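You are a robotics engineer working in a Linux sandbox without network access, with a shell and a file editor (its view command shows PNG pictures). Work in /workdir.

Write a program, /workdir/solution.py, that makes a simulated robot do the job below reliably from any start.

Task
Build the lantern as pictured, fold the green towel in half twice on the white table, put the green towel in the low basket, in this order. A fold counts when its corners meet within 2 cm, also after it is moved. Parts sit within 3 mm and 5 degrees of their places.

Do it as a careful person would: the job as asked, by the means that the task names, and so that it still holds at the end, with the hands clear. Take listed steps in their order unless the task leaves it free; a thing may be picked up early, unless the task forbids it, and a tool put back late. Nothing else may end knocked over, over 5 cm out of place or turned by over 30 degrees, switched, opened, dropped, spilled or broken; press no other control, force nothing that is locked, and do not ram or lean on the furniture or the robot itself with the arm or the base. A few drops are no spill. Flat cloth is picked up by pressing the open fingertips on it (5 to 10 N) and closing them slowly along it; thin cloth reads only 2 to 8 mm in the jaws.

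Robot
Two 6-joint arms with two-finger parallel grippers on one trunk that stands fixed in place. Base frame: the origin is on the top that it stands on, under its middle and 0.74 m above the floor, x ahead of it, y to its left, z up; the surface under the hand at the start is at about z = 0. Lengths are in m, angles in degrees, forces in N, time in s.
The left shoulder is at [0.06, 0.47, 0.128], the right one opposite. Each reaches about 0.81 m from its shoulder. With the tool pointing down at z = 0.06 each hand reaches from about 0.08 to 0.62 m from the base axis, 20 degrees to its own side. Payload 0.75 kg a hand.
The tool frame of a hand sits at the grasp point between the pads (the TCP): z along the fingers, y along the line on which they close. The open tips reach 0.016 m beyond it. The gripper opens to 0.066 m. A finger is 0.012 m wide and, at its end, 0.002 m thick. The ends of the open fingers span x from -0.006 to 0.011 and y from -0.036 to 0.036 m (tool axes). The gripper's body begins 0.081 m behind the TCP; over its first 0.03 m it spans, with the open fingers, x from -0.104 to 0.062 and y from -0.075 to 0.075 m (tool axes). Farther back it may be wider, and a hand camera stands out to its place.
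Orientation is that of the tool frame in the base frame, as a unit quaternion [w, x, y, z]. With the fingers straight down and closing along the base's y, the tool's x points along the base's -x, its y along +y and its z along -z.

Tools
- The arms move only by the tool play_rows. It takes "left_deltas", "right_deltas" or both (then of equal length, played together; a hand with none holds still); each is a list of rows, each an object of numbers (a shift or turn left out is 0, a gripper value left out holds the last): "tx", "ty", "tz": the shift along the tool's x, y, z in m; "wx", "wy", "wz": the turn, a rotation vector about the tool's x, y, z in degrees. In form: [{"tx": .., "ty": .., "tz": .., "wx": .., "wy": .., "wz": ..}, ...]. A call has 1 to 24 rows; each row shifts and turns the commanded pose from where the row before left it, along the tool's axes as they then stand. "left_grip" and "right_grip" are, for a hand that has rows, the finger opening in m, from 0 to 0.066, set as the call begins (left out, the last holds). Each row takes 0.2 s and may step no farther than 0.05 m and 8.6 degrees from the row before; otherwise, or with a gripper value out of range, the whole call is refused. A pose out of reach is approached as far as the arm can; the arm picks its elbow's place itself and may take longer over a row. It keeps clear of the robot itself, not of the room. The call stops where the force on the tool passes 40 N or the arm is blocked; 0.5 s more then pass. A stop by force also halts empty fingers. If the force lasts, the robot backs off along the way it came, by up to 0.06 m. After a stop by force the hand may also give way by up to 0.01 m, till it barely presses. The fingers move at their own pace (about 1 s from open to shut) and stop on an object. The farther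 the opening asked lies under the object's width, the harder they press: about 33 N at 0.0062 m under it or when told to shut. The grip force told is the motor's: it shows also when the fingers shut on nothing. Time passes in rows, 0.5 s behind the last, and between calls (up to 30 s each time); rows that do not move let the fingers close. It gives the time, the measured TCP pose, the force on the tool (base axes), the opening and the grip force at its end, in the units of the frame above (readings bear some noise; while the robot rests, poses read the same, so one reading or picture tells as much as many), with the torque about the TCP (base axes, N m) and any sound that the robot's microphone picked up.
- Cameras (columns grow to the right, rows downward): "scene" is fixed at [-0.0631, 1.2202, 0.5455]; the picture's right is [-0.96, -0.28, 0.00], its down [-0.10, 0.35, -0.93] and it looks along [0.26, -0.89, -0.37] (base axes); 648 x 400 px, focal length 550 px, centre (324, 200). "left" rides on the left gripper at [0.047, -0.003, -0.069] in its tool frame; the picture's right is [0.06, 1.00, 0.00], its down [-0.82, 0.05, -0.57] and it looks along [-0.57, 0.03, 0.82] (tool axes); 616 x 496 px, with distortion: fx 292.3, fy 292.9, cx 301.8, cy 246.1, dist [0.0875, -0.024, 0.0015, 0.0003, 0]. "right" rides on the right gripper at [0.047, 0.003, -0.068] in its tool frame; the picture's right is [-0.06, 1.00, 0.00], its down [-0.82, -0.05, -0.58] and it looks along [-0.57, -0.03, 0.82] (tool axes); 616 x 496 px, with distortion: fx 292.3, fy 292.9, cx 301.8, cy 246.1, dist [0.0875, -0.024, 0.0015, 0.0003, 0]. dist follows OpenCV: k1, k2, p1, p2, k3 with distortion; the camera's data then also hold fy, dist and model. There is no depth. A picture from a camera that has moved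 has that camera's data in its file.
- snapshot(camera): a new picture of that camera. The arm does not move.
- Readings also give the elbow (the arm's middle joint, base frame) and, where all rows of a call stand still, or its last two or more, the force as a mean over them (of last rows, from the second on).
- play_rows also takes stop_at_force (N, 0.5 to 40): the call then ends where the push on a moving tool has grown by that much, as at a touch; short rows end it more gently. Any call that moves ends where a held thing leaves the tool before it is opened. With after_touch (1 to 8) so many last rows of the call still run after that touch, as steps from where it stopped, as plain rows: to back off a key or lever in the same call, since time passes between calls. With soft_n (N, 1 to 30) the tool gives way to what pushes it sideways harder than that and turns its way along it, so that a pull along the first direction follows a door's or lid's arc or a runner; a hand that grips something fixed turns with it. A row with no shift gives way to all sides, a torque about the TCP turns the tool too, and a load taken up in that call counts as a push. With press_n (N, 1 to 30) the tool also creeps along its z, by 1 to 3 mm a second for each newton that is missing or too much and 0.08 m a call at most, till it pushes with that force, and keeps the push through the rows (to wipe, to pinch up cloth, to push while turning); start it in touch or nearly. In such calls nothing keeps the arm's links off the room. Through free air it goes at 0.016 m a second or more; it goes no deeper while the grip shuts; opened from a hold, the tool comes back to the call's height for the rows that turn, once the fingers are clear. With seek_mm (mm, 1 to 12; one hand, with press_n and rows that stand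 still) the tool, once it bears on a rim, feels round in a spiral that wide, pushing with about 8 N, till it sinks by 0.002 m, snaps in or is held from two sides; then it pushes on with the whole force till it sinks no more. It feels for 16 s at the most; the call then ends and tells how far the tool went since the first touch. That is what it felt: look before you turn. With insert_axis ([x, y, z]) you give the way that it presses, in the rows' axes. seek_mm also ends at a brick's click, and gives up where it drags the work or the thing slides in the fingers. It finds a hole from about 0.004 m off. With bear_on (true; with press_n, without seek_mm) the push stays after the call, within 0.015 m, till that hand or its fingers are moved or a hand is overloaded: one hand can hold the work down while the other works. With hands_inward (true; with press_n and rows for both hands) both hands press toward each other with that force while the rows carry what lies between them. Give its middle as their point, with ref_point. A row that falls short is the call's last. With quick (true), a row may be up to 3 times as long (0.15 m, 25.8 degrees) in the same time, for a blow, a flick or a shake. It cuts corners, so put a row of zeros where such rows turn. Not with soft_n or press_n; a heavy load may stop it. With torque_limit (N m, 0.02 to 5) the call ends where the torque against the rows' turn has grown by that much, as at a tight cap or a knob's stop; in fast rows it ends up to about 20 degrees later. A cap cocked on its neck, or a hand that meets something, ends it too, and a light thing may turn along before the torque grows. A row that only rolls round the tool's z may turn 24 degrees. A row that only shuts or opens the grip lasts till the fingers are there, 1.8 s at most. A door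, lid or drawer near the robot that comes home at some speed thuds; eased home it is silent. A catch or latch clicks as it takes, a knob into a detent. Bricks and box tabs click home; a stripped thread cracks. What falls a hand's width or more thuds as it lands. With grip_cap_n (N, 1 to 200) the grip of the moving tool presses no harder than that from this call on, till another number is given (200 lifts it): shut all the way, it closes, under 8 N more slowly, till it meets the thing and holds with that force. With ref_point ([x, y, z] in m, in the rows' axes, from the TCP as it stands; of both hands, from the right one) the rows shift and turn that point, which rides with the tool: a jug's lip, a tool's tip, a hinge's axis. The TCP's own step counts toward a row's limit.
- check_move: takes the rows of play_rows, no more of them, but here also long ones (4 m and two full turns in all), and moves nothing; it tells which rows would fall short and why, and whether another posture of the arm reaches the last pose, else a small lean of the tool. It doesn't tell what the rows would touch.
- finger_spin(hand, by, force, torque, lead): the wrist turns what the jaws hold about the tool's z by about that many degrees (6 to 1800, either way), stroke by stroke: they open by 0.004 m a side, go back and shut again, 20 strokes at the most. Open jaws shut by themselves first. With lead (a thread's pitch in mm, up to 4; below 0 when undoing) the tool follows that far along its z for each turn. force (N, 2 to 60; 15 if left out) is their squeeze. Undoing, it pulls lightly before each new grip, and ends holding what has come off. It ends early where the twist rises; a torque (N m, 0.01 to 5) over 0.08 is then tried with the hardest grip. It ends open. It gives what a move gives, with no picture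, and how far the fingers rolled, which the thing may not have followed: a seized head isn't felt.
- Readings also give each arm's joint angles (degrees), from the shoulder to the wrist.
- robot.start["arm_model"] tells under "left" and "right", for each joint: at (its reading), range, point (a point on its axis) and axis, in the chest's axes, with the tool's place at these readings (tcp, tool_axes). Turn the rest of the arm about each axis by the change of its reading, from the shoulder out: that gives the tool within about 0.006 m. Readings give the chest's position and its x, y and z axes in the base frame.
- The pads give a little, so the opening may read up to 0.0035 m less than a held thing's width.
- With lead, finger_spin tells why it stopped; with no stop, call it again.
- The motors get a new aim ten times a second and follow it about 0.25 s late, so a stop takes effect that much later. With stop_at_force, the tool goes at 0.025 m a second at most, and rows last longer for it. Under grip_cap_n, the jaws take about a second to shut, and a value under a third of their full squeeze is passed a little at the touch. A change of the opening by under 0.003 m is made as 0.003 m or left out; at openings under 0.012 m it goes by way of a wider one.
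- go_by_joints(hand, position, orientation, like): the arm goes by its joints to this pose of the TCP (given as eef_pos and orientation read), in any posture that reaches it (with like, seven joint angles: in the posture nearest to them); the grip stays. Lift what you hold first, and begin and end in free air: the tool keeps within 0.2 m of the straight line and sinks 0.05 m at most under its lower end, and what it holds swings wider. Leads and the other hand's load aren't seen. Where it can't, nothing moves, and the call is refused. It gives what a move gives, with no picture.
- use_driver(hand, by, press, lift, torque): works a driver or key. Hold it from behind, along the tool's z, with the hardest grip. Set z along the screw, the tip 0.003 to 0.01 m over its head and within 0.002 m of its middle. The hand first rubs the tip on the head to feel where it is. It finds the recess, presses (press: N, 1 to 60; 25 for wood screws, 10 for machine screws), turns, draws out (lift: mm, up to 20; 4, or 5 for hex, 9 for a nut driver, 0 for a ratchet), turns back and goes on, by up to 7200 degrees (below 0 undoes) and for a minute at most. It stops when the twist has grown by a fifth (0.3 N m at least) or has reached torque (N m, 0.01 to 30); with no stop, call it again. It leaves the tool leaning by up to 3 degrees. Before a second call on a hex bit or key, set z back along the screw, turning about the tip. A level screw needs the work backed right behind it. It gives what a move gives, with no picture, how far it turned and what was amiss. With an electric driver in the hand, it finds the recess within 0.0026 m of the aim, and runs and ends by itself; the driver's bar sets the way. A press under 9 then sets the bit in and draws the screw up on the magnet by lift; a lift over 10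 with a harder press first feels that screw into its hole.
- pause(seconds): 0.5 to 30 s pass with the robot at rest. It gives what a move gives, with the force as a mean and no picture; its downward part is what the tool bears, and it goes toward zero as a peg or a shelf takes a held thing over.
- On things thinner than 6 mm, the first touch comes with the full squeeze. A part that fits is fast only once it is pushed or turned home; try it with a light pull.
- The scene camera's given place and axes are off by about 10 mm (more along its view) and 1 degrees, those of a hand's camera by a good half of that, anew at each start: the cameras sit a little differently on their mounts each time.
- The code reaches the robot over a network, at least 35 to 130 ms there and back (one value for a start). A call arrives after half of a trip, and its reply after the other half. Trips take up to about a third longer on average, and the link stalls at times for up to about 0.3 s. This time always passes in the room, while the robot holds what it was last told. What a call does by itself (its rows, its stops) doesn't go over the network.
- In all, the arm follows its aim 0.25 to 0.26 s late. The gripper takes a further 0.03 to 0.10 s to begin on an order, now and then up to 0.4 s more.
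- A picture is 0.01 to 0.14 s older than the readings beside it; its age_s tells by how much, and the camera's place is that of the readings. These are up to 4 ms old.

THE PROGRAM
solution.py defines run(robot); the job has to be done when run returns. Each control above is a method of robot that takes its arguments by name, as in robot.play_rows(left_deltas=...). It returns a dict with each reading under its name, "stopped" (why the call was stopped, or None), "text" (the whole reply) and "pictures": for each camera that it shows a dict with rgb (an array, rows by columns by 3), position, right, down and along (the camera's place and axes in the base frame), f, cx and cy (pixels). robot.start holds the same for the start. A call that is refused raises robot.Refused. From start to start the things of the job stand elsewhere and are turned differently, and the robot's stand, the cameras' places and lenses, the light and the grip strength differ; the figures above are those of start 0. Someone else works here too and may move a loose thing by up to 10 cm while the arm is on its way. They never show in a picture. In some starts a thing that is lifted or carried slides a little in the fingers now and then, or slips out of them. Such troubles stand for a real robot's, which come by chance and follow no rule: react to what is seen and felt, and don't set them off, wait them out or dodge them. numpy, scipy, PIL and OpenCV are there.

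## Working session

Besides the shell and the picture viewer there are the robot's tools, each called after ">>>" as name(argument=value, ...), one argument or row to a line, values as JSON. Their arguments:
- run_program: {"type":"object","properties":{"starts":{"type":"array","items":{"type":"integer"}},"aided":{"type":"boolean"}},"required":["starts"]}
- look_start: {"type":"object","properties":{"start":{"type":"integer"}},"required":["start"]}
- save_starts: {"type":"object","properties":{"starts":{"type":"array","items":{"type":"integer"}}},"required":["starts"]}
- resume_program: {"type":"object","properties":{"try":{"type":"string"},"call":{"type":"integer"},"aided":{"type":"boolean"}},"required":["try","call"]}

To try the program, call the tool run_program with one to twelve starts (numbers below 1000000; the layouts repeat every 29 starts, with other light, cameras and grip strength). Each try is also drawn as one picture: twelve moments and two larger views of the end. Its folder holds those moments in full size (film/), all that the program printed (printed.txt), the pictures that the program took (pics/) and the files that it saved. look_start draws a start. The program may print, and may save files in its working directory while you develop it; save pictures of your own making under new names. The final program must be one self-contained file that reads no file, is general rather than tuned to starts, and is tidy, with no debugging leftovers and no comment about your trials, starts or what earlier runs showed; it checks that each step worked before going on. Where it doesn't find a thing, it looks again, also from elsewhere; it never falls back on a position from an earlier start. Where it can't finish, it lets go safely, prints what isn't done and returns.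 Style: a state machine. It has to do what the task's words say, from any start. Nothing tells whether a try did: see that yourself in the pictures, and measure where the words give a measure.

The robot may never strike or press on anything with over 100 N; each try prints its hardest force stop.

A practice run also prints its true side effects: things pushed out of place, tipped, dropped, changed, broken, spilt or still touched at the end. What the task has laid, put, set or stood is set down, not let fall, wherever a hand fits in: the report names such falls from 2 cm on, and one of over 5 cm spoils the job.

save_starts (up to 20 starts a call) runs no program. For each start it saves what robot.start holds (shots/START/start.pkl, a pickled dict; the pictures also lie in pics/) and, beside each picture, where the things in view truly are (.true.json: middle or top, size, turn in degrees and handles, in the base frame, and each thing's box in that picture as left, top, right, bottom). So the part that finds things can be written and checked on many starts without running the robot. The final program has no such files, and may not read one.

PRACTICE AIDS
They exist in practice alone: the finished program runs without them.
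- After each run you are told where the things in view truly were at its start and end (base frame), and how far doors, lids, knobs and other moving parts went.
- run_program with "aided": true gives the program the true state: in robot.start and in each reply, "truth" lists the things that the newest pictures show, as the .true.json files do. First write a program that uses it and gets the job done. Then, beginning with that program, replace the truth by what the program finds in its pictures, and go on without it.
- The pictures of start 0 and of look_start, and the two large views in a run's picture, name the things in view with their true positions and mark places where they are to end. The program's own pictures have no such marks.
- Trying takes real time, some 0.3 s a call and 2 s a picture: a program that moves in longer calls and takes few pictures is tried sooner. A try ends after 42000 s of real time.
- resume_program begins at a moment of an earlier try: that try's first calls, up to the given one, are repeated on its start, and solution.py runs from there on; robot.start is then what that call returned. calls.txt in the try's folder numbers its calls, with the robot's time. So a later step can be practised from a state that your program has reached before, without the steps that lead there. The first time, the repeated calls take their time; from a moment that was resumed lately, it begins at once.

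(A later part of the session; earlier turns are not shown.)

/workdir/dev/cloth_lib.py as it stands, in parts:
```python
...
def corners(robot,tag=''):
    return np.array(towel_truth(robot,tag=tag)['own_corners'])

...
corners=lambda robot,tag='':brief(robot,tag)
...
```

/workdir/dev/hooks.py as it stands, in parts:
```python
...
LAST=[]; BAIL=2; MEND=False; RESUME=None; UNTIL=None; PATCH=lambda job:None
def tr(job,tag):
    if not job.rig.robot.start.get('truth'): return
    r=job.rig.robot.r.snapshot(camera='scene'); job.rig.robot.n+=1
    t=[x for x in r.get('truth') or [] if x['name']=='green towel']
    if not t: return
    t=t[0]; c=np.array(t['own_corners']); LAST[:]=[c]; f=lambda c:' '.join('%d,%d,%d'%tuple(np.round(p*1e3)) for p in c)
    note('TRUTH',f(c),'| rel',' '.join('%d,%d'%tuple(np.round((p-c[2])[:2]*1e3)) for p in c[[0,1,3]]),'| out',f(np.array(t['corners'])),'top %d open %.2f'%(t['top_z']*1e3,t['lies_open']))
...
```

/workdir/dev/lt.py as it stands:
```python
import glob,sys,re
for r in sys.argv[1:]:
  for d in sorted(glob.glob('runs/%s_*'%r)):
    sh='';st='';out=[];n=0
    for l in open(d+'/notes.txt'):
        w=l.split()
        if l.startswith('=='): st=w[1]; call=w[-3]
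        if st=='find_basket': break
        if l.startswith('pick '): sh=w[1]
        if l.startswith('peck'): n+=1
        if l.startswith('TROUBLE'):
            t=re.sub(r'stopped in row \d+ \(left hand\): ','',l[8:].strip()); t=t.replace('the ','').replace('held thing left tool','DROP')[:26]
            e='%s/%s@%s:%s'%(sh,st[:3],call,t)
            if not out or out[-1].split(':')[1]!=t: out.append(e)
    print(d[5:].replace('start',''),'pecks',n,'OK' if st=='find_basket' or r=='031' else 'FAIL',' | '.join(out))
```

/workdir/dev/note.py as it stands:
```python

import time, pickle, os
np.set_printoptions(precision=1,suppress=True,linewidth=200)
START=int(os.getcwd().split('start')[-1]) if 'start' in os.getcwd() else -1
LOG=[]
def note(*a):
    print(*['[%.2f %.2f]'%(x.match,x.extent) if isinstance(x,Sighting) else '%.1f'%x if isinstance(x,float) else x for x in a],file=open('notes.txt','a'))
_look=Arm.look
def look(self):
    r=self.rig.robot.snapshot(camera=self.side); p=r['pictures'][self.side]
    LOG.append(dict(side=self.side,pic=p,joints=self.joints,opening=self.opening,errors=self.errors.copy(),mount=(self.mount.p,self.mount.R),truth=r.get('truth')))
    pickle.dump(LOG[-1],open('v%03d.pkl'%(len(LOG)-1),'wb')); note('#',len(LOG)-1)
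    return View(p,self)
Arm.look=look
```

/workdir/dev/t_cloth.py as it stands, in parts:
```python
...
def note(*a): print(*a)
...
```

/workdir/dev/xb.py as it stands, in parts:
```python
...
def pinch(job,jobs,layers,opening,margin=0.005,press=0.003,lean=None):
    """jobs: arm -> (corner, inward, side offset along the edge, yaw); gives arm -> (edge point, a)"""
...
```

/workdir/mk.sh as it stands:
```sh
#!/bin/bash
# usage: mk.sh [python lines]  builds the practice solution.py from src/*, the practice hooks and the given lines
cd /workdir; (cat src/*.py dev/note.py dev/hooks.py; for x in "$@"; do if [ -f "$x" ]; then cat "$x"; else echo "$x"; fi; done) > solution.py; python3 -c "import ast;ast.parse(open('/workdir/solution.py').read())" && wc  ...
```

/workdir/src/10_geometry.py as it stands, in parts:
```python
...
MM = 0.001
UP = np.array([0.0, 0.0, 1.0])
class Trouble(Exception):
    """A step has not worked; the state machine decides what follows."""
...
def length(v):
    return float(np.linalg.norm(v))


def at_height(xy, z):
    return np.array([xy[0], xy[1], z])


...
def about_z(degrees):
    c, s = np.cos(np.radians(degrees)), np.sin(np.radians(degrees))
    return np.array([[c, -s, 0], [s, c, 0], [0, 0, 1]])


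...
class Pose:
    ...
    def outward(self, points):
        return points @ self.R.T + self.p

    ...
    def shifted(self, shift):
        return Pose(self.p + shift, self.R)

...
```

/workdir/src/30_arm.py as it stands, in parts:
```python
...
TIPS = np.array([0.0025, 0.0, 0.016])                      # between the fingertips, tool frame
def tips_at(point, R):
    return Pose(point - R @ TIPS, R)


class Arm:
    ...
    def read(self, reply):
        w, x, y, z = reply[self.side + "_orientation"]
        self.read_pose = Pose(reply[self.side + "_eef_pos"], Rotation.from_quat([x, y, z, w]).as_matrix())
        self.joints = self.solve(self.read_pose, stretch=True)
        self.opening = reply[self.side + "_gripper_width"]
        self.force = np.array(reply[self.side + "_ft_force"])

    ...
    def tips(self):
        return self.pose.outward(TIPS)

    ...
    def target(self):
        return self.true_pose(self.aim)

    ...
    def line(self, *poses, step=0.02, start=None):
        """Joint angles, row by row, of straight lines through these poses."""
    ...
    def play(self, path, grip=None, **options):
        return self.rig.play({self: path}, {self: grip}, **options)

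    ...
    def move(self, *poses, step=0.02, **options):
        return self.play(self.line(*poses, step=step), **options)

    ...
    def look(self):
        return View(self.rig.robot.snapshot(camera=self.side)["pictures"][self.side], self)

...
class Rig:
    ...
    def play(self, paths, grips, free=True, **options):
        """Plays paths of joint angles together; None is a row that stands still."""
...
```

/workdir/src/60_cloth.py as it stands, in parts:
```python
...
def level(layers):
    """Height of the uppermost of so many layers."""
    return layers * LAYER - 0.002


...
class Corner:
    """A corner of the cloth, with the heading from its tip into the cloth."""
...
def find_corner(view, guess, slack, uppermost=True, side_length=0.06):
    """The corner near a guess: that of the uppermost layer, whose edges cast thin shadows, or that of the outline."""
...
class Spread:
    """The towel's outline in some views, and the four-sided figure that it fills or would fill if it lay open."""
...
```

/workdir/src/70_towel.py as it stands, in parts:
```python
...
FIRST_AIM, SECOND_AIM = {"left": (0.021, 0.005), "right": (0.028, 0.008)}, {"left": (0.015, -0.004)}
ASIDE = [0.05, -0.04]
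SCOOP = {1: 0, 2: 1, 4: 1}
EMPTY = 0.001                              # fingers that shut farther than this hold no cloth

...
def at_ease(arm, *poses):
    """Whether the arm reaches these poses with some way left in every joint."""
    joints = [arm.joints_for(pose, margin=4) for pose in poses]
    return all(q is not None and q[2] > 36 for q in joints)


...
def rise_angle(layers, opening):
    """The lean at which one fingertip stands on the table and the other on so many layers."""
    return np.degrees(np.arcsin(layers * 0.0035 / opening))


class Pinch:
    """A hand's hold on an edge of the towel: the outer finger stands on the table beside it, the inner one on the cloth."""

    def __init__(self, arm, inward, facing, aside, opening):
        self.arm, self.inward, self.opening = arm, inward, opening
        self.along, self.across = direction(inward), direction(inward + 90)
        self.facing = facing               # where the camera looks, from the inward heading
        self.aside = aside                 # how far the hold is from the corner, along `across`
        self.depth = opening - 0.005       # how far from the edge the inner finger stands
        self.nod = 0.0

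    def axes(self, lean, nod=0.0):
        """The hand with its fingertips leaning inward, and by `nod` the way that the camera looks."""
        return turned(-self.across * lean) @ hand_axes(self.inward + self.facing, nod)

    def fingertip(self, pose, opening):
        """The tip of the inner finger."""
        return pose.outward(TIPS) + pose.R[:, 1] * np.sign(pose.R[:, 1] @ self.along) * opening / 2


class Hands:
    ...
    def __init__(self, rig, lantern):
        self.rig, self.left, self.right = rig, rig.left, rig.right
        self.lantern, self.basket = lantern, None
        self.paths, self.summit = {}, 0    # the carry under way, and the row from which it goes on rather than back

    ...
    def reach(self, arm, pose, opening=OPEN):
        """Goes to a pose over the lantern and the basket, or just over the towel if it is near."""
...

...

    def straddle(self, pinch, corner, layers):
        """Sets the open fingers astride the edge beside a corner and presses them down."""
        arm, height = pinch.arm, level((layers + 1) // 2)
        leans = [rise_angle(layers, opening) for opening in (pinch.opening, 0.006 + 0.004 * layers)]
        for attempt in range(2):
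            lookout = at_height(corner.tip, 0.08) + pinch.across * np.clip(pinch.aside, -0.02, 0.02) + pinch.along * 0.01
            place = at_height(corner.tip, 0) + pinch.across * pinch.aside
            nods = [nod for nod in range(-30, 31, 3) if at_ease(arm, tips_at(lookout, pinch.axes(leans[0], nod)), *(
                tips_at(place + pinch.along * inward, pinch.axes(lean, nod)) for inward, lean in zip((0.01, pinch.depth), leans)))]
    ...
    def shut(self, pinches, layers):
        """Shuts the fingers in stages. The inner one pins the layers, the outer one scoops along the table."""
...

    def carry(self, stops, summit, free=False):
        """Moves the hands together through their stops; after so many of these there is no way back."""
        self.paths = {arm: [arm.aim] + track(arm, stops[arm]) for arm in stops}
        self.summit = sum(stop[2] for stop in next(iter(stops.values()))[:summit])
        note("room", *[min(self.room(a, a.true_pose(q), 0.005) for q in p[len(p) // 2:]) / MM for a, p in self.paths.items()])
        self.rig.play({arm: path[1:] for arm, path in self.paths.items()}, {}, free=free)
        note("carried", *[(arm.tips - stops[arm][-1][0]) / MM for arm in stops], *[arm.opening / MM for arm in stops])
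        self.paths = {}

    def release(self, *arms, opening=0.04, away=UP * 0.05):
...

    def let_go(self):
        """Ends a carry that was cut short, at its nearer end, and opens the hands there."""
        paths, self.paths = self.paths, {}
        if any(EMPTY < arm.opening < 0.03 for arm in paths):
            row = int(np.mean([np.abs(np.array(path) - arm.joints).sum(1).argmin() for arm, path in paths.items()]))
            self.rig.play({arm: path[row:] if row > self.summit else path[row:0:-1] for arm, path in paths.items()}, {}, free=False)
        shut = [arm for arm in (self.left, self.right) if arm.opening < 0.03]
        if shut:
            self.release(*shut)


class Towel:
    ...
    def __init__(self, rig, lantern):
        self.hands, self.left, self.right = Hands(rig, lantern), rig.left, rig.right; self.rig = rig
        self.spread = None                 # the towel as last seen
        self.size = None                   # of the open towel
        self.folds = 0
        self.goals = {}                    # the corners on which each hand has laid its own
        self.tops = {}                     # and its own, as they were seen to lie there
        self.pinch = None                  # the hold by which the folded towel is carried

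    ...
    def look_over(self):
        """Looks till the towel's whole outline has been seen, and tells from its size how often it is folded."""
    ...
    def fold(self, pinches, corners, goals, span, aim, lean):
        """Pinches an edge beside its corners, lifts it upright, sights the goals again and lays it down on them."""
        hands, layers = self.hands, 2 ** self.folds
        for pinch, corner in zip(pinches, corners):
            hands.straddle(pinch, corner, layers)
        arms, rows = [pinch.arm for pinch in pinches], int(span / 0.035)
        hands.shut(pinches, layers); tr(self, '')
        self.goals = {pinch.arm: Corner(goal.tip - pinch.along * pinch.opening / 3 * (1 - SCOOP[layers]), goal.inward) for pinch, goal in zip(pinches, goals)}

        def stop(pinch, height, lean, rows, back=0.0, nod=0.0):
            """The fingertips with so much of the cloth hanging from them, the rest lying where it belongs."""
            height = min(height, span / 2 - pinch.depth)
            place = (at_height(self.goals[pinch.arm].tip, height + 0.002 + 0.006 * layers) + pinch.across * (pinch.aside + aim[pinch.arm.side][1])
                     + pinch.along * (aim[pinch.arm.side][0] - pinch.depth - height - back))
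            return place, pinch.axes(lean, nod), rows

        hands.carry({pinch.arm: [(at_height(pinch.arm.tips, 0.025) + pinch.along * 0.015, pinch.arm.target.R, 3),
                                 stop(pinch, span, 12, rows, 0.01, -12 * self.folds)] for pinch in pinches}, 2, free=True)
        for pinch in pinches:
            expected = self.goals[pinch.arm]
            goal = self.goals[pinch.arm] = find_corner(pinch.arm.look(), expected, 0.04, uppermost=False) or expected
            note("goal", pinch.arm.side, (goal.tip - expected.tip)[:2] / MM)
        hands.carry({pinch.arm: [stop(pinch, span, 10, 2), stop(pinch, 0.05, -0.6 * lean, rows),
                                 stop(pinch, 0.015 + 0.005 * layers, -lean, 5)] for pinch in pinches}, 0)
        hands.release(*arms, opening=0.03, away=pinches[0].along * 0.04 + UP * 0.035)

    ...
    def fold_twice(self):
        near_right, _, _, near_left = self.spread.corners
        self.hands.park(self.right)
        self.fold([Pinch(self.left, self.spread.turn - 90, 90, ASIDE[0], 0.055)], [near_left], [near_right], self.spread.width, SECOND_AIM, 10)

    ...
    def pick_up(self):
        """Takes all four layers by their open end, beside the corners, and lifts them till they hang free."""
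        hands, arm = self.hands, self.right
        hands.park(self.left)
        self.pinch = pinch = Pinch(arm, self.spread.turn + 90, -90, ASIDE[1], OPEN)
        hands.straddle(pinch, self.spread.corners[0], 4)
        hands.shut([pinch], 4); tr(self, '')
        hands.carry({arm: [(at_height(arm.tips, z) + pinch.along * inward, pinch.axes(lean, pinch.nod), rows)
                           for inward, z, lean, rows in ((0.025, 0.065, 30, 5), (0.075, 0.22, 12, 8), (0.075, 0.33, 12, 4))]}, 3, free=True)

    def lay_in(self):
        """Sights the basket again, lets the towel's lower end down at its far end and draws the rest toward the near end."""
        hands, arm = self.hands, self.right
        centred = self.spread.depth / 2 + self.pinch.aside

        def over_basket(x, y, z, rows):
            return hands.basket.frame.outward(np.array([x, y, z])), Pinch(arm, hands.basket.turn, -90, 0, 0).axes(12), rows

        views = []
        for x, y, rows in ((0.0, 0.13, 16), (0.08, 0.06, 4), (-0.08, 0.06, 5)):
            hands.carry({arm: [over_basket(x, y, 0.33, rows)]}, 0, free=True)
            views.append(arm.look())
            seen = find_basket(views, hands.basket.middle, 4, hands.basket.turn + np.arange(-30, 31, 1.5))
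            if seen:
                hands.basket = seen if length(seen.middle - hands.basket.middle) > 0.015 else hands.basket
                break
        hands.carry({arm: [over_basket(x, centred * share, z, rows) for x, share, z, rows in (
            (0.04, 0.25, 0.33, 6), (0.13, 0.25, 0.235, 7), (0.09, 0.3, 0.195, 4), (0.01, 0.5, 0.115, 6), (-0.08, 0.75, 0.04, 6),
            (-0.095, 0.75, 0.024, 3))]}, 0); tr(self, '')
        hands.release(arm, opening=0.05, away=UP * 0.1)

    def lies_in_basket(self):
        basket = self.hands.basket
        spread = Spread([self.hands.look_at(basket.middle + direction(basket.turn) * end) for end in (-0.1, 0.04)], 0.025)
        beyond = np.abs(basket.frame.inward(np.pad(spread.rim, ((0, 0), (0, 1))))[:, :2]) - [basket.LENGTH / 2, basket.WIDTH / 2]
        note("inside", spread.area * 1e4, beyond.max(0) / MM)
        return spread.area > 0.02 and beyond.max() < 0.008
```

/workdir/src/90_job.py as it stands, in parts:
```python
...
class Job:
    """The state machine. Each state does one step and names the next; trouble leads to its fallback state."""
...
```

```bash
cd /workdir; python3 dev/lt.py 093 0{85,86,87,88,89,90,91,92}; for s in 187 192 190 195 196; do echo $s; awk '/pick band/{f=1} /pick crown/{f=0} f&&/^(pick|gripped|TROUBLE|held)/' runs/093_start$s/notes.txt | sed 's/  */ /g' | cut -c1-110 | head -24; done
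```

```text
093_185 pecks 6 OK cup/fit@62:force on tool passed its l
093_186 pecks 5 OK 
093_187 pecks 5 OK band/pic@113:fingers have missed band
093_188 pecks 5 OK 
093_189 pecks 5 OK cup/fit@66:DROP | band/che@131:band does not sit in its p | band/pic@136:band has been moved
093_190 pecks 6 OK band/pic@120:fingers have missed band | band/pic@130:DROP
093_191 pecks 11 FAIL glass/fit@158:DROP | glass/che@162:glass does not sit in its  | glass/pic@173:glass is not in sight
093_192 pecks 5 OK foot/pla@39:DROP | foot/pla@52:foot has been moved | band/pic@136:fingers have missed band | band/pic@174:DROP
093_193 pecks 7 OK 
093_194 pecks 5 OK 
093_195 pecks 7 OK band/pic@125:fingers have missed band
093_196 pecks 7 OK band/pic@123:fingers have missed band | band/pic@135:DROP
085_133 pecks 0 FAIL 
086_143 pecks 7 OK 
086_144 pecks 4 FAIL glass/pic@102:glass is not in sight
086_145 pecks 5 OK 
086_146 pecks 5 OK band/pic@114:fingers have missed band
086_147 pecks 5 OK band/pic@116:fingers have missed band
086_148 pecks 8 OK 
086_149 pecks 5 OK band/pic@118:DROP | band/pic@133:fingers have missed band
086_150 pecks 6 OK tealight/che@115:tealight does not sit in i
086_155 pecks 5 OK band/pic@108:fingers have missed band | band/put@120:DROP
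086_163 pecks 6 OK 
086_164 pecks 5 OK band/pic@117:fingers have missed band
086_171 pecks 5 OK foot/pla@60:foot has been moved
087_130 pecks 0 FAIL 
088_130 pecks 0 FAIL /cyc@406:stopped in row 2 (right ha
089_130 pecks 0 FAIL 
090_173 pecks 5 OK cup/pic@56:cup has been moved
090_174 pecks 7 OK tealight/che@98:tealight does not sit in i | glass/pic@150:a finger has come down on 
090_175 pecks 5 OK /sur@0:some of lantern's parts ar
090_176 pecks 6 OK band/pic@116:fingers have missed band | band/pic@130:DROP
090_177 pecks 5 OK 
090_178 pecks 5 OK crown/pic@141:crown is not held as it sh | crown/put@152:DROP
090_179 pecks 5 OK 
090_180 pecks 5 OK 
090_181 pecks 9 OK tealight/pic@107:glass has been moved
090_182 pecks 5 OK band/pic@122:band is not held as it sho
090_183 pecks 6 OK band/pic@121:fingers have missed band
090_184 pecks 3 FAIL band/pic@112:fingers have missed band | band/pic@156:band has been moved
091_130 pecks 0 FAIL 
092_130 pecks 0 FAIL 
187
pick band -21.5 -10 [475.8 319.2 -1.3] [0.70 0.70]
pick band -21.5 -10 [475.8 318.4 -1.5] [0.74 0.74]
gripped 62.8 [ 1.2 -1.1 0.5] [-6.2 2. 1.2]
TROUBLE the fingers have missed the band
pick band -17.9 -10 [490.8 312.4 -1.1] [0.80 0.80]
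pick band -17.9 -10 [490.8 311.9 -1.7] [0.76 0.76]
gripped 63.9 [0.1 0.6 0.4] [-3.6 0.6 1.2]
TROUBLE the fingers have missed the band
pick band -24.2 -10 [499.6 309.7 -1.5] [0.76 0.76]
pick band -24.2 -10 [499.7 309.5 -1.1] [0.75 0.75]
gripped 63.3 [ 0.9 -1. -0. ] [-7.2 3.2 -0.6]
TROUBLE the fingers have missed the band
pick band -20.6 -10 [513.8 302.7 -1.2] [0.80 0.80]
pick band -20.6 -10 [513.7 302.6 -1.6] [0.72 0.72]
gripped 63.9 [-0.1 -0. -0.9] [-4.7 1.6 0.2]
TROUBLE the fingers have missed the band
pick band -27.0 -10 [522.3 299.6 -1.2] [0.76 0.76]
pick band -27.0 -10 [522.7 299.3 -1.3] [0.71 0.71]
gripped 63.9 [ 0.3 -1.3 0.5] [-7.3 3.4 0.9]
TROUBLE the fingers have missed the band
pick band -23.4 -10 [531.4 294.1 -1.1] [0.75 0.75]
pick band -23.4 -10 [532. 293.7 -1.2] [0.71 0.70]
gripped 64.9 [-0.3 -2.7 -0.1] [ 6.4 -1.3 3.5]
held [-16.6 0. 16.3] [-0.1 0.4] [0.99 0.87] 64.9
192
pick band -8.0 -10 [317.1 544.2 -1.2] [0.83 0.83]
pick band -8.0 -10 [317.2 543.9 -1.4] [0.83 0.81]
gripped 62.4 [ 0.5 -1.6 0.3] [-2. -0.3 1.4]
TROUBLE the fingers have missed the band
pick band -5.1 -5 [333.1 540.2 -1.4] [0.93 0.93]
pick band -5.1 -5 [333.1 540.2 -1.3] [0.86 0.84]
gripped 62.7 [ 0.4 -1. -0.4] [-4.6 -1. 0.2]
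TROUBLE the fingers have missed the band
pick band -2.8 5 [347.5 538. -1.4] [0.84 0.80]
pick band -2.8 5 [347.2 537.9 -1.4] [0.80 0.75]
gripped 63.0 [-0.1 -0.3 -0.9] [-6. -1.9 0.4]
TROUBLE the fingers have missed the band
pick band -20.0 10 [358.1 537.2 -1.3] [0.87 0.79]
pick band -20.0 10 [358.2 537.1 -1.3] [0.85 0.76]
gripped 60.5 [-0.4 0. -0.1] [-2.2 0.5 0.7]
TROUBLE the fingers have missed the band
pick band -57.4 10 [367.4 533.5 -1. ] [0.94 0.78]
pick band -57.4 10 [367.4 533.5 -1.2] [0.88 0.71]
gripped 65.0 [-1.8 3.3 -0.2] [-5.8 -0.1 1.6]
TROUBLE stopped in row 4 (left hand): the held thing left the tool
pick band -34.4 10 [364.9 536.7 -1.5] [0.92 0.83]
pick band -34.4 10 [365. 536.6 -1.1] [0.92 0.79]
gripped 64.6 [-0. 0.6 -0.5] [-3.6 -0.9 0.5]
held [-14.3 0.5 22.9] [-0.7 0.6] [0.93 0.73] 64.6
190
pick band -35.0 -10 [317.7 298.5 -0.4] [0.84 0.84]
pick band -35.0 -10 [317.5 298.4 -0.2] [0.82 0.79]
gripped 64.1 [ 2.2 -1. 0.5] [-2.9 2. 0.8]
TROUBLE the fingers have missed the band
pick band -31.4 -10 [327. 292. -0.2] [0.86 0.86]
pick band -31.4 -10 [326.7 292. -0.3] [0.81 0.80]
gripped 64.5 [ 0.7 -1. 0.5] [-3.4 2.5 0.9]
TROUBLE stopped in row 5 (left hand): the held thing left the tool
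pick band -37.8 -10 [333.8 287.2 -0.3] [0.85 0.85]
pick band -37.8 -10 [333.9 287. -0.4] [0.81 0.81]
gripped 65.1 [ 0.8 -2.8 0.8] [-4. 2.9 1.6]
held [-16.3 0.1 17.1] [-0.3 0.3] [0.99 0.88] 65.1
held [-16.4 0.2 17.1] [0.1 0.4] [0.95 0.80] 65.1
held [-16.4 0.1 17.1] [0.2 0.1] [0.95 0.79] 65.1
195
pick band -30.0 -10 [412.7 278.1 -1.3] [0.75 0.75]
pick band -30.0 -10 [412.2 277.9 -1.3] [0.72 0.72]
gripped 62.0 [ 0.2 -1.4 -0. ] [0.1 0.3 1.8]
TROUBLE the fingers have missed the band
pick band -26.5 -10 [423.1 270.7 -1.3] [0.78 0.78]
pick band -26.5 -10 [422.9 270.7 -1. ] [0.70 0.70]
gripped 64.4 [0.6 0.4 0.7] [-5.8 3.3 0.5]
held [-18.7 0.3 16.9] [-0. -0.1] [0.95 0.85] 64.4
held [-18.8 0.3 16.9] [0.1 0.6] [0.94 0.79] 64.4
held [-18.8 0.3 16.9] [-0.1 -0.2] [0.96 0.80] 64.4
196
pick band -22.9 -10 [397.3 336.9 -1. ] [0.77 0.77]
pick band -22.9 -10 [397.3 337.2 -1.3] [0.77 0.77]
gripped 60.9 [-1.4 -0.5 -0.8] [-2.3 1.5 -0.1]
TROUBLE the fingers have missed the band
pick band -19.4 -10 [408.8 331.7 -1.1] [0.88 0.88]
pick band -19.4 -10 [408.9 331.4 -1.4] [0.80 0.80]
TROUBLE stopped in row 4 (left hand): the held thing left the tool
pick band -25.7 -10 [419. 328. -0.9] [0.84 0.84]
pick band -25.7 -10 [419.3 327.6 -1.5] [0.79 0.79]
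gripped 64.9 [-1. -0.7 -0.1] [-3. 1.3 0.6]
held [-17.2 -0.2 16.2] [0.2 0.1] [0.99 0.87] 64.9
held [-17.2 -0.2 16.2] [0.4 0.2] [0.93 0.78] 64.9
held [-17.2 -0.2 16.2] [-0.3 0.2] [0.99 0.81] 64.9
```

```bash
cd /workdir; sed -n 1,60p src/40_parts.py; ls dev | tr '\n' ' '; cat runs/093_start187/printed.txt | tail -30
```

```text
# ---------------------------------------------------------------- finding the lantern's parts

class Shape:
    """A part as a solid of revolution. Walls and rims are (radius, height) in mm; a negative radius faces inward."""

    def __init__(self, name, colour, outer, rims, inner=((0, 0),), glossy=False):
        self.name, self.colour, self.rims, self.glossy = name, np.array(colour), np.array(rims) * MM, glossy
        outer, inner = np.array(outer) * MM, np.array(inner) * MM
        self.radius, self.height = outer.max(0)
        self.levels = np.unique(np.r_[np.arange(0, self.height, MM), outer[:, 1], inner[:, 1]])
        self.outer, self.inner = (np.interp(self.levels, wall[:, 1], wall[:, 0]) for wall in (outer, inner))

    def met_at(self, eye, points):
        """How far along the way from the eye to each point the solid is first met; infinite where it is not."""
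        rays = points - eye
        share = (self.levels - eye[2]) / rays[:, 2:]
        radius = np.hypot(eye[0] + rays[:, :1] * share, eye[1] + rays[:, 1:2] * share)
        return np.where((self.inner <= radius) & (radius <= self.outer) & (share > 0), share, np.inf).min(1)

    def silhouette(self, eye):
        """Points on the outline as seen from the eye, with the directions along it and away from the solid."""
        spokes = np.array([direction(angle) for angle in range(0, 360, 4)])
        points = [spokes * abs(radius) + UP * height for radius, height in self.rims]
        away = [spokes * np.sign(radius) for radius, _ in self.rims]
        along = [np.cross(UP, spokes)] * len(self.rims)
        if self.height > 2 * self.radius and length(eye[:2]) > self.radius:
            heights = np.arange(0.003, self.height - 0.002, 0.0025)[:, None]
            for side in (1, -1):
                spoke = direction(heading(eye) + side * np.degrees(np.arccos(self.radius / length(eye[:2]))))
                points.append(spoke * self.radius + UP * heights)
                away.append(spoke + 0 * heights)
                along.append(UP + 0 * heights)
        points, along, away = map(np.vstack, (points, along, away))
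        free = np.isinf(self.met_at(eye, points + away * 0.0002))
        keep = free | (self is TEALIGHT)           # its wax also stands out against its own metal side
        return points[keep], along[keep], away[keep], free[keep]


# Colours are red, green, blue and coolness; the last tells wax and bright brass from the white table.
TABLE_COLOUR, BROWN = np.array([0.85, 0.85, 0.85, 1.0]), (0.08, 0.04, 0.02, 0.3)
FOOT = Shape("foot", BROWN, [(44, 0), (44, 5.5), (30, 14), (30, 17), (37, 21), (37, 24), (27.6, 24.1), (27.6, 30)],
             [(44, 0), (44, 5.5), (37, 24), (27.6, 30)], [(0, 24), (23.2, 24.1)])
CUP = Shape("cup", (1.0, 0.55, 0.4, 0.22), [(22.5, 0), (22.5, 14)], [(22.5, 0), (22.5, 14)], [(0, 4), (19.7, 4.1)],
            glossy=True)
TEALIGHT = Shape("tealight", (1.0, 0.95, 0.85, 0.6), [(18.4, 0), (18.4, 16.6)], [(18.4, 16.6)])
GLASS = Shape("glass", (0.32, 0.12, 0.06, 0.3), [(31, 0), (31, 70)], [(31, 0), (31, 70)], glossy=True)
BAND = Shape("band", BROWN, [(35, 0), (35, 16)], [(35, 0), (35, 16), (-31.7, 0), (-31.7, 16)], [(31.7, 0)])
CROWN = Shape("crown", BROWN, [(27.3, 0), (27.3, 5.9), (32, 6), (32, 16.6), (21.5, 25)],
              [(27.3, 0), (32, 6), (32, 16.6), (21.5, 25)], [(13, 0)])
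PARTS = (FOOT, CUP, TEALIGHT, GLASS, BAND, CROWN)


class Outline:
    """The edges that a part should show in a view, and the colour in which each stands out from what is behind it."""

    def __init__(self, view, shape, pose, others, close=False):
        points, along, away, free = shape.silhouette(pose.inward(view.camera.p))
        behind, nearest = np.tile(TABLE_COLOUR, (len(points), 1)), np.full(len(points), np.inf)
70_orderA.py 90_orderA.py all.sh base0.py cal1.py cal2.py cal3.py cal4.py cal5.py cal6.py carry.py cloth_lib.py common.py cy.py cyc.py cyc2.py cyc3.py cyc4.py data.py e1.py e10.py e2.py e3.py e4.py e5.py e6.py e7.py e8.py e9.py exp_band.py exp_cloth1.py exp_cloth2.py exp_cloth3.py exp_cloth4.py exp_cloth5.py exp_cloth6.py exp_cloth7.py exp_cloth8.py exp_fine.py exp_fric.py exp_l1.py exp_step.py exp_tv.py f1.py f2.py from031.py gm.py hooks.py hs.py kin0.py lib.py lt.py m.sh montage.py mosaic.py moved.py n.sh note.py old_60.py old_70.py p_band.py pp.sh r068.py relay.py sc.py show.py st.py t.sh t_basket.py t_cal.py t_cal2.py t_chart.py t_cloth.py t_col.py t_cup.py t_p2.py t_parts.py t_rims.py t_roll.py t_survey.py t_tea.py t_tea2.py t_zoom.py truth.py tw.py v.py vc.py vis0.py vv.py vz.py x.py x1.py xb.py pick_part: the fingers have missed the band
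pick_part: the fingers have missed the band
pick_part: the fingers have missed the band
pick_part: the fingers have missed the band
pick_part: the fingers have missed the band
Done.
```

View /workdir/start0/pics/000_scene.png

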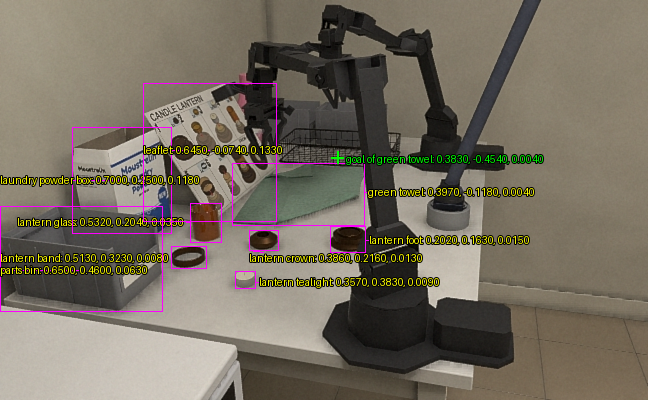

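```bash
cd /workdir; awk '/pick band/{f=1} f&&/^(pick|gripped|TROUBLE|held|==)/' runs/090_start184/notes.txt | sed 's/  */ /g' | cut -c1-110 | grep -v put_back | head -40; echo; awk '/pick glass/{f=1} f' runs/093_start191/notes.txt | sed 's/  */ /g' | cut -c1-120 | head -60
```

```text
pick band -147.5 -20 [581.9 506.3 0.5] [0.58 0.58]
pick band -147.5 -20 [581.2 506.2 -0.5] [0.62 0.62]
gripped 64.2 [-1.1 -1.2 -1. ] [ 2.6 0.2 -0.3]
TROUBLE the fingers have missed the band
== pick_part call 124 real 230
pick band -144.2 -15 [572.1 499.1 -0.1] [0.64 0.64]
pick band -144.2 -15 [572. 499.4 -0.5] [0.59 0.59]
gripped 64.2 [-0.1 0.5 -0.7] [-0.7 0.1 0.3]
TROUBLE the fingers have missed the band
== pick_part call 134 real 244
pick band -71.1 -10 [565.4 493.3 0.3] [0.79 0.79]
pick band -71.1 -10 [565.1 493.3 -0.1] [0.73 0.73]
gripped 61.2 [ 0.3 -1.1 0.6] [-7.3 -1.4 -0.2]
TROUBLE the fingers have missed the band
== pick_part call 146 real 264
pick band -88.5 -10 [569.8 479.3 0.2] [0.71 0.71]
pick band -88.5 -10 [570. 479.3 -0.2] [0.61 0.61]
gripped 64.2 [ 1.3 -0.2 0.5] [ 3.4 -0.4 3.5]
TROUBLE the fingers have missed the band
== pick_part call 156 real 281
TROUBLE the band has been moved
== pick_part call 165 real 296
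TROUBLE the band has been moved

pick glass -25.8 0 [498.4 305.6 -0.3] [1.00 1.00]
# 54
pick glass -25.8 0 [498.4 305.7 -0.8] [1.00 1.00]
gripped 61.2 [-0.2 0.7 0.4] [-3.5 1. 3.8]
# 55
held [ 2.1 0. 66.2] [ 0.5 -0.2] [1.00 0.86] 61.2
== fit_part call 158 real 286
STOPPED 159 stopped in row 5 (left hand): the held thing left the tool; the commanded pose is now the measured one
TROUBLE stopped in row 5 (left hand): the held thing left the tool
== put_back call 159 real 287
== check_part call 162 real 290
# 56
# 57
foot [325.6 403.6 1.1] [1.00 0.63]
after None None None
# 58
foot [325.6 403.5 1.6] [1.00 0.63]
after None None None
# 59
foot [325.4 403.3 1.1] [1.00 0.63]
after None None None
TROUBLE the glass does not sit in its place
== put_back call 169 real 296
== pick_part call 173 real 299
# 60
# 61
# 62
# 63
# 64
# 65
# 66
# 67
# 68
# 69
# 70
# 71
# 72
# 73
# 74
# 75
# 76
# 77
# 78
# 79
# 80
TROUBLE the glass is not in sight
== put_back call 215 real 353
== pick_part call 218 real 356
# 81
# 82
# 83
# 84
# 85
# 86
# 87
# 88
# 89
# 90
# 91
# 92
```

```bash
cd /workdir; cat > dev/bs.py <<'E'
import glob,re,numpy as np
R=[]
for d in sorted(glob.glob('runs/0[4-9]*_*')+glob.glob('runs/1*_*')):
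    try: L=[re.sub(r'[\[\]]',' ',l).split() for l in open(d+'/notes.txt')]
    except: continue
    cur=None;k=0
    for w in L:
        if not w: continue
        if w[0]=='pick': cur=dict(run=d[5:],yaw=float(w[2]),lean=float(w[3]),p=np.array(w[4:7],float),w=None) if w[1]=='band' else None
        elif cur and w[0]=='gripped': cur['w']=float(w[1]); cur['off']=np.array(w[2:5],float)
        elif cur and (w[0]=='TROUBLE' or w[0]=='held'):
            cur['ok']=w[0]=='held'; cur['why']=' '.join(w[-4:]) if w[0]=='TROUBLE' else ''; cur['k']=k; k+=1; R.append(cur); cur=None
print(len(R),np.mean([r['ok'] for r in R]))
for r in R:
    v=r['p'][:2]-[60,470]; r['reach']=np.hypot(*v); r['turn']=r['yaw']-np.degrees(np.arctan2(v[1],v[0]))
def by(f,name):
    g={}
    for r in R: g.setdefault(f(r),[]).append(r['ok'])
    print(name,*['%s:%d/%d'%(k,sum(v),len(v)) for k,v in sorted(g.items())])
by(lambda r:r['lean'],'lean'); by(lambda r:r['k'],'k'); by(lambda r:int(r['reach']//50*50),'reach'); by(lambda r:int(abs(r['turn'])//30*30),'turn'); by(lambda r:round((r['w'] or 0)*4)/4,'w')
by(lambda r:round(r['off'][2]*2)/2 if r['w'] else 9,'dz'); by(lambda r:round(r['p'][2]),'z')
E
python3 dev/bs.py; cat dev/p_band.py | head -40
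```

```text
105 0.5428571428571428
lean -20.0:2/7 -15.0:1/2 -10.0:49/87 -5.0:3/4 5.0:1/2 10.0:1/3
k 0:32/57 1:13/26 2:8/13 3:2/5 4:0/2 5:2/2
reach 150:2/2 200:3/7 250:12/24 300:8/16 350:2/4 400:11/14 450:7/18 500:12/20
turn 0:40/77 30:8/11 60:5/9 90:1/1 120:3/4 150:0/3
w 0.0:0/7 60.5:0/1 61.0:0/2 61.25:0/3 61.5:0/2 62.0:0/1 62.25:0/1 62.5:0/3 62.75:0/3 63.0:0/5 63.25:0/2 63.75:0/2 64.0:0/8 64.25:4/9 64.5:10/11 64.75:3/3 65.0:27/29 65.25:10/10 65.5:3/3
dz -1.0:5/10 -0.5:8/16 0.0:18/27 0.5:16/32 1.0:9/12 3.5:1/1 9:0/7
z -2:6/14 -1:33/60 0:18/31
_acc=Lantern.accept
def accept(self,shape):
    _acc(self,shape)
    if shape is GLASS: note('noband',self.is_seated(BAND))
Lantern.accept=accept
```

```bash
cd /workdir; cp -r src bak_src_13; python3 - <<'E'
import re
p='src/70_towel.py'; s=open(p).read()
s=s.replace('''ASIDE = [0.05, -0.04]
SCOOP = {1: 0, 2: 1, 4: 1}
''','''# The way of the lower fingertip in under the folded towel: how far inward, and how far beside the final hold.
SLICE, SLICE_LEAN = [(-0.012, 0.105), (0.008, 0.055), (0.022, 0.022), (0.034, 0.0)], 42
# The way of the fingertips as they lay it in the basket: along it, share of the way across, height, lean, rows.
LAY = [(0.06, 0.25, 0.33, 12, 6), (0.14, 0.25, 0.235, 12, 7), (0.105, 0.3, 0.195, 12, 4), (0.03, 0.5, 0.115, 12, 6),
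       (-0.03, 0.75, 0.055, 35, 5), (-0.055, 0.75, 0.042, 35, 3), (-0.085, 0.75, 0.042, 35, 4)]
''')
a=s.index('    def straddle('); b=s.index('    def carry(self, stops')
s=s[:a]+'''    def sight_edge(self, pinch, corner, layers, stations):
        """Looks closely at the edge beside a corner, with a nod that suits these (inward, across, lean) of the fingertips.
        Gives a frame at the corner, with x inward, and the towel's rim in it."""
        arm, height, lean = pinch.arm, level((layers + 1) // 2), rise_angle(layers, pinch.opening)
        frame = Pose(at_height(corner.tip, 0), about_z(pinch.inward))
        for attempt in range(2):
            lookout = frame.outward(np.array([0.01, np.clip(pinch.aside, -0.02, 0.02), 0.08]))
            places = [(lookout, lean)] + [(frame.outward(np.array([x, y, 0])), tilt) for x, y, tilt in stations]
            nods = [nod for nod in range(-30, 31, 3) if at_ease(arm, *(tips_at(at, pinch.axes(tilt, nod)) for at, tilt in places))]
            if not nods:
                raise Trouble("an edge of the towel is out of reach")
            pinch.nod = min(nods, key=abs)
            self.reach(arm, tips_at(lookout, pinch.axes(lean, pinch.nod)))
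            view = arm.look()
            guess, corner = corner, find_corner(view, Corner(at_height(corner.tip, height), corner.inward), 0.035, uppermost=False)
            if corner is None:
                raise Trouble("a corner of the towel is not where it was")
            frame = Pose(at_height(corner.tip, 0), frame.R)
            if length((corner.tip - guess.tip)[:2]) < 0.025:
                break
        return frame, frame.inward(np.pad(Spread([view], height).rim, ((0, 0), (0, 1))))

    def straddle(self, pinch, corner, layers):
        """Sets the open fingers astride the edge beside a corner and presses them down."""
        arm, leans = pinch.arm, [rise_angle(layers, opening) for opening in (pinch.opening, narrowest(layers))]
        frame, rim = self.sight_edge(pinch, corner, layers, [(0.01, pinch.aside, leans[0]), (pinch.depth, pinch.aside, leans[1])])
        edge, R = frame.outward(np.array([edge_at(rim, pinch.aside), pinch.aside, 0])), pinch.axes(leans[0], pinch.nod)
        middle = edge + pinch.along * (pinch.depth - pinch.opening / 2)
        touch = self.touch(arm, middle + UP * layers * 0.002, R, pinch.opening)
        give = 0.007 * length((middle - arm.shoulder)[:2])             # the arm is the softer the farther it reaches
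        arm.move(tips_at(at_height(middle, touch - give), R), step=0.002, free=False)
        pinch.depth, pinch.aside = (arm.tips - edge) @ pinch.along + pinch.opening / 2, frame.inward(arm.tips)[1]
        note("pinch", arm.side, "off", frame.inward(edge)[0] / MM, "touch", touch / MM, "a", pinch.depth / MM, "side", pinch.aside / MM, arm.force)

    def shut_on(self, paths, opening):
        """Sets the grip and plays the paths; loose cloth between the fingers comes and goes, so that is no slip."""
        try:
            self.rig.play({arm: path + [None] * (1 if opening else 3) for arm, path in paths.items()}, dict.fromkeys(paths, opening), free=False)
        except Slip:
            return False
        return True

    def scoop(self, pinch, layers):
        """Shuts the fingers in stages. The inner one pins the layers, the outer one scoops along the table."""
        arm, pin = pinch.arm, pinch.fingertip(pinch.arm.target, pinch.opening)
        for opening in [*np.linspace(pinch.opening, narrowest(layers), 4)[1:], 0]:
            pose = Pose(R=pinch.axes(rise_angle(layers, max(opening, narrowest(layers))), pinch.nod))
            pose = pose.shifted(pin - pinch.fingertip(pose, opening or 0.003 * layers))
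            for attempt in range(3):
                if self.shut_on({arm: arm.line(pose, step=0.007)}, opening):
                    break

    def slice_under(self, pinch, corner):
        """Draws the lower fingertip along the edge and in under all four layers; then the upper one comes down on them."""
        arm = pinch.arm
        frame, rim = self.sight_edge(pinch, corner, 4, [(x + 0.02, pinch.aside - y, SLICE_LEAN) for x, y in SLICE])
        R = pinch.axes(SLICE_LEAN, pinch.nod)
        places = [frame.outward(np.array([x + edge_at(rim, pinch.aside - y), pinch.aside - y, 0])) for x, y in SLICE]

        def lower_tip_at(place, opening=pinch.opening):
            return tips_at(place + pinch.fingertip(Pose(R=R), opening) - R @ TIPS, R)

        start = lower_tip_at(places[0])
        arm.play(arm.line(start.shifted(UP * 0.025)), pinch.opening)
        table = UP * (self.touch(arm, start.outward(TIPS), R) - start.outward(TIPS)[2] - 0.001)
        note("pinch", arm.side, "edge", np.array([edge_at(rim, pinch.aside - y) for x, y in SLICE]) / MM, "nod", pinch.nod, "touch", table[2] / MM + 1)
        arm.move(*(lower_tip_at(place + table) for place in places), step=0.005, free=False)
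        for opening in (0.035, 0.02, 0):
            for attempt in range(3):
                if self.shut_on({arm: arm.line(lower_tip_at(places[-1] + table, opening or 0.012), step=0.005)}, opening):
                    break

'''+s[b:]
s=s.replace('''class Pinch:''','''def narrowest(layers):
    """The opening below which the hand leans no farther as it scoops so many layers."""
    return 0.006 + 0.004 * layers


def edge_at(rim, across):
    """How far inward the towel begins at a place beside a corner."""
    inward = rim[(np.abs(rim[:, 1] - across) < 0.008) & (np.abs(rim[:, 0]) < 0.02), 0]
    return inward.mean() - 0.001 if len(inward) else 0.0


class Pinch:''')
s=s.replace('''        shut = [arm for arm in (self.left, self.right) if arm.opening < 0.03]
        if shut:
            self.release(*shut)
''','''        for arm in (self.left, self.right):
            if arm.opening < 0.03 or arm.tips[2] < 0.03:
                self.release(arm, opening=max(0.04, arm.opening), away=-arm.target.R[:, 2] * 0.06)
''')
s=s.replace('''        hands.shut(pinches, layers); tr(self, '')
        self.goals = {pinch.arm: Corner(goal.tip - pinch.along * pinch.opening / 3 * (1 - SCOOP[layers]), goal.inward) for pinch, goal in zip(pinches, goals)}
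''','''        if layers == 1:
            self.rig.play({arm: [None] * 5 for arm in arms}, dict.fromkeys(arms, 0), free=False)
            goals = [Corner(goal.tip - pinch.along * pinch.opening / 3, goal.inward) for pinch, goal in zip(pinches, goals)]
        else:
            hands.scoop(pinches[0], layers)
        note("shut", *[arm.opening / MM for arm in arms]); tr(self, '')
        if any(arm.opening < HOLDING[layers] for arm in arms):
            raise Trouble("the fingers have missed the towel")
        self.goals = dict(zip(arms, goals))
''')
s=s.replace("EMPTY = 0.001                              # fingers that shut farther than this hold no cloth","HOLDING = {1: 0.001, 2: 0.0025, 4: 0.0085}   # fingers that shut farther than this don't hold so many layers")
s=s.replace('EMPTY','HOLDING[1]').replace('ASIDE[0]','0.05')
a=s.index("        self.pinch = pinch = Pinch(arm, self.spread.turn + 90"); b=s.index('    def lay_in')
s=s[:a]+'''        self.pinch = pinch = Pinch(arm, self.spread.turn + 90, -90, -0.032, 0.055)
        hands.slice_under(pinch, self.spread.corners[0])
        note("shut", arm.opening / MM); tr(self, '')
        if arm.opening < HOLDING[4]:
            raise Trouble("the fingers have not caught all layers")
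        hands.carry({arm: [(at_height(arm.tips, z) + pinch.along * inward, pinch.axes(lean, pinch.nod), rows)
                           for inward, z, lean, rows in ((0.025, 0.075, 30, 5), (0.075, 0.22, 12, 8), (0.075, 0.33, 12, 4))]}, 3, free=True)

'''+s[b:]
s=s.replace('''        def over_basket(x, y, z, rows):
            return hands.basket.frame.outward(np.array([x, y, z])), Pinch(arm, hands.basket.turn, -90, 0, 0).axes(12), rows
''','''        def over_basket(x, y, z, lean, rows):
            return hands.basket.frame.outward(np.array([x, y, z])), Pinch(arm, hands.basket.turn, -90, 0, 0).axes(lean), rows
''').replace("over_basket(x, y, 0.33, rows)","over_basket(x, y, 0.33, 12, rows)")
a=s.index("        hands.carry({arm: [over_basket(x, centred * share"); b=s.index('    def lies_in_basket')
s=s[:a]+'''        hands.carry({arm: [over_basket(x, centred * share, *rest) for x, share, *rest in LAY]}, 0); tr(self, '')
        hands.release(arm, away=-arm.target.R[:, 2] * 0.07)

'''+s[b:]
s=s.replace("rig.left, rig.right; self.rig = rig","rig.left, rig.right\n        self.rig = rig")
open(p,'w').write(s)
E
cat > dev/cyc5.py <<'E'

# repeated carries on the table with the slicing entry; the last one goes into the basket
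S0=list(SLICE); L0=list(LAY)
SL={'A':S0,'B':S0[:3]+[(0.030,-0.008),(0.036,0.006)],'C':[(-0.012,0.105),(0.010,0.06),(0.034,0.025),(0.036,0.015)]}
LA={'d':L0,'n':[(0.06,0.25,0.33,12,6),(0.14,0.25,0.235,12,7),(0.10,0.3,0.195,12,4),(0.02,0.5,0.115,12,6),(-0.05,0.75,0.055,35,5),(-0.085,0.75,0.042,35,4)],
    'l':L0[:4]+[(-0.03,0.75,0.05,28,5),(-0.05,0.75,0.028,28,3),(-0.075,0.75,0.026,28,4)]}
def cyc(job,s='A',y='d',basket=0):
    global SLICE,LAY
    T=job.towel; H=T.hands; arm=T.right; SLICE=SL[s]; LAY=LA[y]
    T.look_over(); S=T.spread; job.y0=getattr(job,'y0',S.corners[0].tip[1]+0.125)
    try: T.pick_up()
    except Trouble as t:
        note('TROUBLE',t)
        if 'layers' not in str(t): tr(job,'')
        tr(job,''); H.let_go(); tr(job,''); return False
    if basket: T.lay_in()
    else:
        F=Pose(np.array([0.272,job.y0,-0.004]),about_z(90)); q=Pinch(arm,90,-90,0,0); c=S.depth/2+T.pinch.aside
        H.carry({arm:[(F.outward(np.array([x-0.01,c*sh,z])),q.axes(le),rows) for x,sh,z,le,rows in LAY]},0); tr(job,'')
        H.release(arm,away=-arm.target.R[:,2]*0.07)
    tr(job,''); return True
def cycles(job):
    tr(job,'')
    for v in VARIANTS:
        for k in range(2):
            note('== cyc',str(v).replace(' ',''),'call',job.rig.robot.n,'real 0')
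            try:
                if cyc(job,**v): break
            except Trouble as t: note('TROUBLE',t); return
        if np.ptp(LAST[0][:,:2],axis=0).max()>0.06: break
def _pick(job): cycles(job); job.in_basket=True; return 'finish'
Job.pick_up_towel=_pick
_r=np.random.RandomState(START)
VARIANTS=[dict(s='ABC'[(START+i)%3],y='dnl'[(START//3+i+i//3)%3]) for i in range(5)]; VARIANTS[-1].update(basket=1,y='dn'[START%2])
BAIL=4; MEND=True
E
./mk.sh dev/cyc5.py "RESUME=('078_start130',378)" "VARIANTS=VARIANTS[:1]+VARIANTS[-1:]"; grep -n "hands.shut\|SCOOP\|ASIDE" src/*.py
```

```text
2201 solution.py
```

>>> resume_program(
  try="078_start130",
  call=378,
  aided=true,
)

```text
start 130: the program ran to its end; ended at 744 s after 62 calls; force stops 0; side effects: none; picture: runs/101_start130/film.png
truly, at the start (base frame, m): lantern foot middle [0.416, 0.208, 0.015], turned -89.0 degrees; lantern cup middle [0.208, 0.188, 0.007], turned -88.0 degrees; lantern tealight middle [0.214, 0.041, 0.009], turned 145.0 degrees; lantern glass middle [0.154, 0.304, 0.035], turned 5.0 degrees; lantern band middle [0.316, 0.342, 0.008], turned 150.0 degrees; lantern crown middle [0.524, 0.315, 0.013], turned 101.0 degrees; green towel middle [0.388, -0.112, 0.004], its own corners [[0.251, -0.344, 0.003], [0.394, -0.221, 0.008], [0.509, 0.128, 0.003], [0.42, -0.054, 0.008]], 81% lying open; white table top [0.35, -0.1, 0.0], turned -90.0 degrees; leaflet middle [0.654, -0.117, 0.133], turned -86.0 degrees; low basket middle [0.405, -0.469, 0.034], turned -91.0 degrees; laundry powder box middle [0.7, 0.25, 0.118], turned -90.0 degrees
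truly, at the end (base frame, m): lantern foot middle [0.404, 0.434, 0.015], turned -57.0 degrees; lantern glass middle [0.404, 0.435, 0.059], turned 61.0 degrees; lantern band middle [0.405, 0.435, 0.032], turned 172.0 degrees; lantern crown middle [0.405, 0.435, 0.1], turned -137.0 degrees; green towel middle [0.309, -0.45, 0.033], its own corners [[0.188, -0.496, 0.056], [0.337, -0.547, 0.014], [0.34, -0.549, 0.02], [0.43, -0.449, 0.007]], 23% lying open; white table top [0.35, -0.1, 0.0], turned -90.0 degrees; low basket top [0.405, -0.469, 0.004], turned -91.0 degrees; low basket middle [0.405, -0.469, 0.034], turned -91.0 degrees; parts bin middle [0.395, -0.66, 0.063], turned -90.0 degrees; lid middle [0.7, -0.45, 0.249], turned -90.0 degrees; parts bin middle [0.65, 0.46, 0.063], turned -90.0 degrees; washing machine start button middle [0.213, 0.745, 0.021], slid to -0.0 (shut 0.0, open 0.002); fabric softener middle [0.7, -0.45, 0.132], turned -90.0 degrees
truly, parts that move: washing machine start button slides from 0 (shut) to 2 (open) mm: -0 at the start, -0 to -0 on the way, -0 at the end
Done.
```

```bash
cd /workdir; sed 's/  */ /g' runs/101_start130/notes.txt | cut -c1-170
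```

```text
== pick_up_towel call 378 real 0
TRUTH 199,-161,3 204,-169,5 204,-168,13 208,-160,22 | rel -5,7 0,-1 4,8 | out 196,61,15 204,-169,5 339,-164,41 341,56,11 top 49 open 0.27
== cyc {'s':'B','y':'n'} call 379 real 0
# 0
# 1
spread 2 359.5 [271.5 -52. ] 0.8 [ 202. -172.2] [ 350.2 -170. ] [338.1 62.1] [195.9 72.1]
# 2
corner [ 197. -168.2] 458.0 359.0 0.92 0.96
pinch right edge [ 1.4 0. -1.8 -1.1 -3.1] nod 0 touch 2.1
shut 10.1
TRUTH 201,-158,13 204,-162,28 204,-158,35 209,-148,46 | rel -3,0 0,-4 5,10 | out 194,55,17 204,-162,28 331,-168,45 339,50,13 top 53 open 0.26
room 126.9
carried [-0.1 0.6 -1.5] 8.6
room 112.0
carried [-0.5 -0.6 0.6] 8.6
TRUTH 206,-172,46 209,-175,61 208,-170,68 214,-159,77 | rel -2,-2 1,-5 6,11 | out 195,33,14 206,-172,46 339,-182,33 341,34,13 top 77 open 0.25
TRUTH 199,-188,3 207,-198,5 207,-192,15 207,-185,22 | rel -8,4 0,-6 0,7 | out 195,33,13 207,-198,5 346,-181,34 341,35,12 top 45 open 0.27
== cyc {'s':'C','y':'d','basket':1} call 407 real 0
# 3
# 4
spread 2 354.5 [271.5 -76.5] 3.4 [ 206. -200.2] [ 352.3 -187.9] [336. 42.2] [191.8 40.1]
# 5
corner [ 198. -198.2] 459.0 366.0 0.89 0.92
pinch right edge [9.1 6.3 3.4 2.7] nod 0 touch 1.7
shut 9.7
TRUTH 177,-181,3 190,-190,19 188,-181,28 190,-172,35 | rel -11,0 2,-9 2,9 | out 177,-181,3 321,-190,34 344,25,13 199,37,15 top 46 open 0.26
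room 138.1
carried [-1.4 0.8 -3. ] 8.6
room 223.8
carried [-0.4 -1.3 -1. ] 8.6
# 6
basket [ 407. -414. 0.] -4.0 [16.7 25.8 35.3 46.9]
room 143.1
carried [-0.5 -1.4 -1.1] 8.6
# 7
basket [ 404. -465. 0.] 0.5 [19.2 54.8 57.7 80. ]
room 239.1
carried [-0.6 3.1 0.4] 8.6
# 8
basket [ 404. -468. 0.] 0.5 [19.6 60.7 68.9 74.7]
TROUBLE the right hand cannot reach [ 0.3 -0.4 0. ]
TRUTH 254,-384,307 298,-346,355 307,-347,358 331,-353,366 | rel -53,-37 -9,1 24,-6 | out 274,-357,291 296,-476,277 355,-493,170 354,-351,159 top 371 open 0.09
== finish call 436 real 285
== end None call 440 real 298
```

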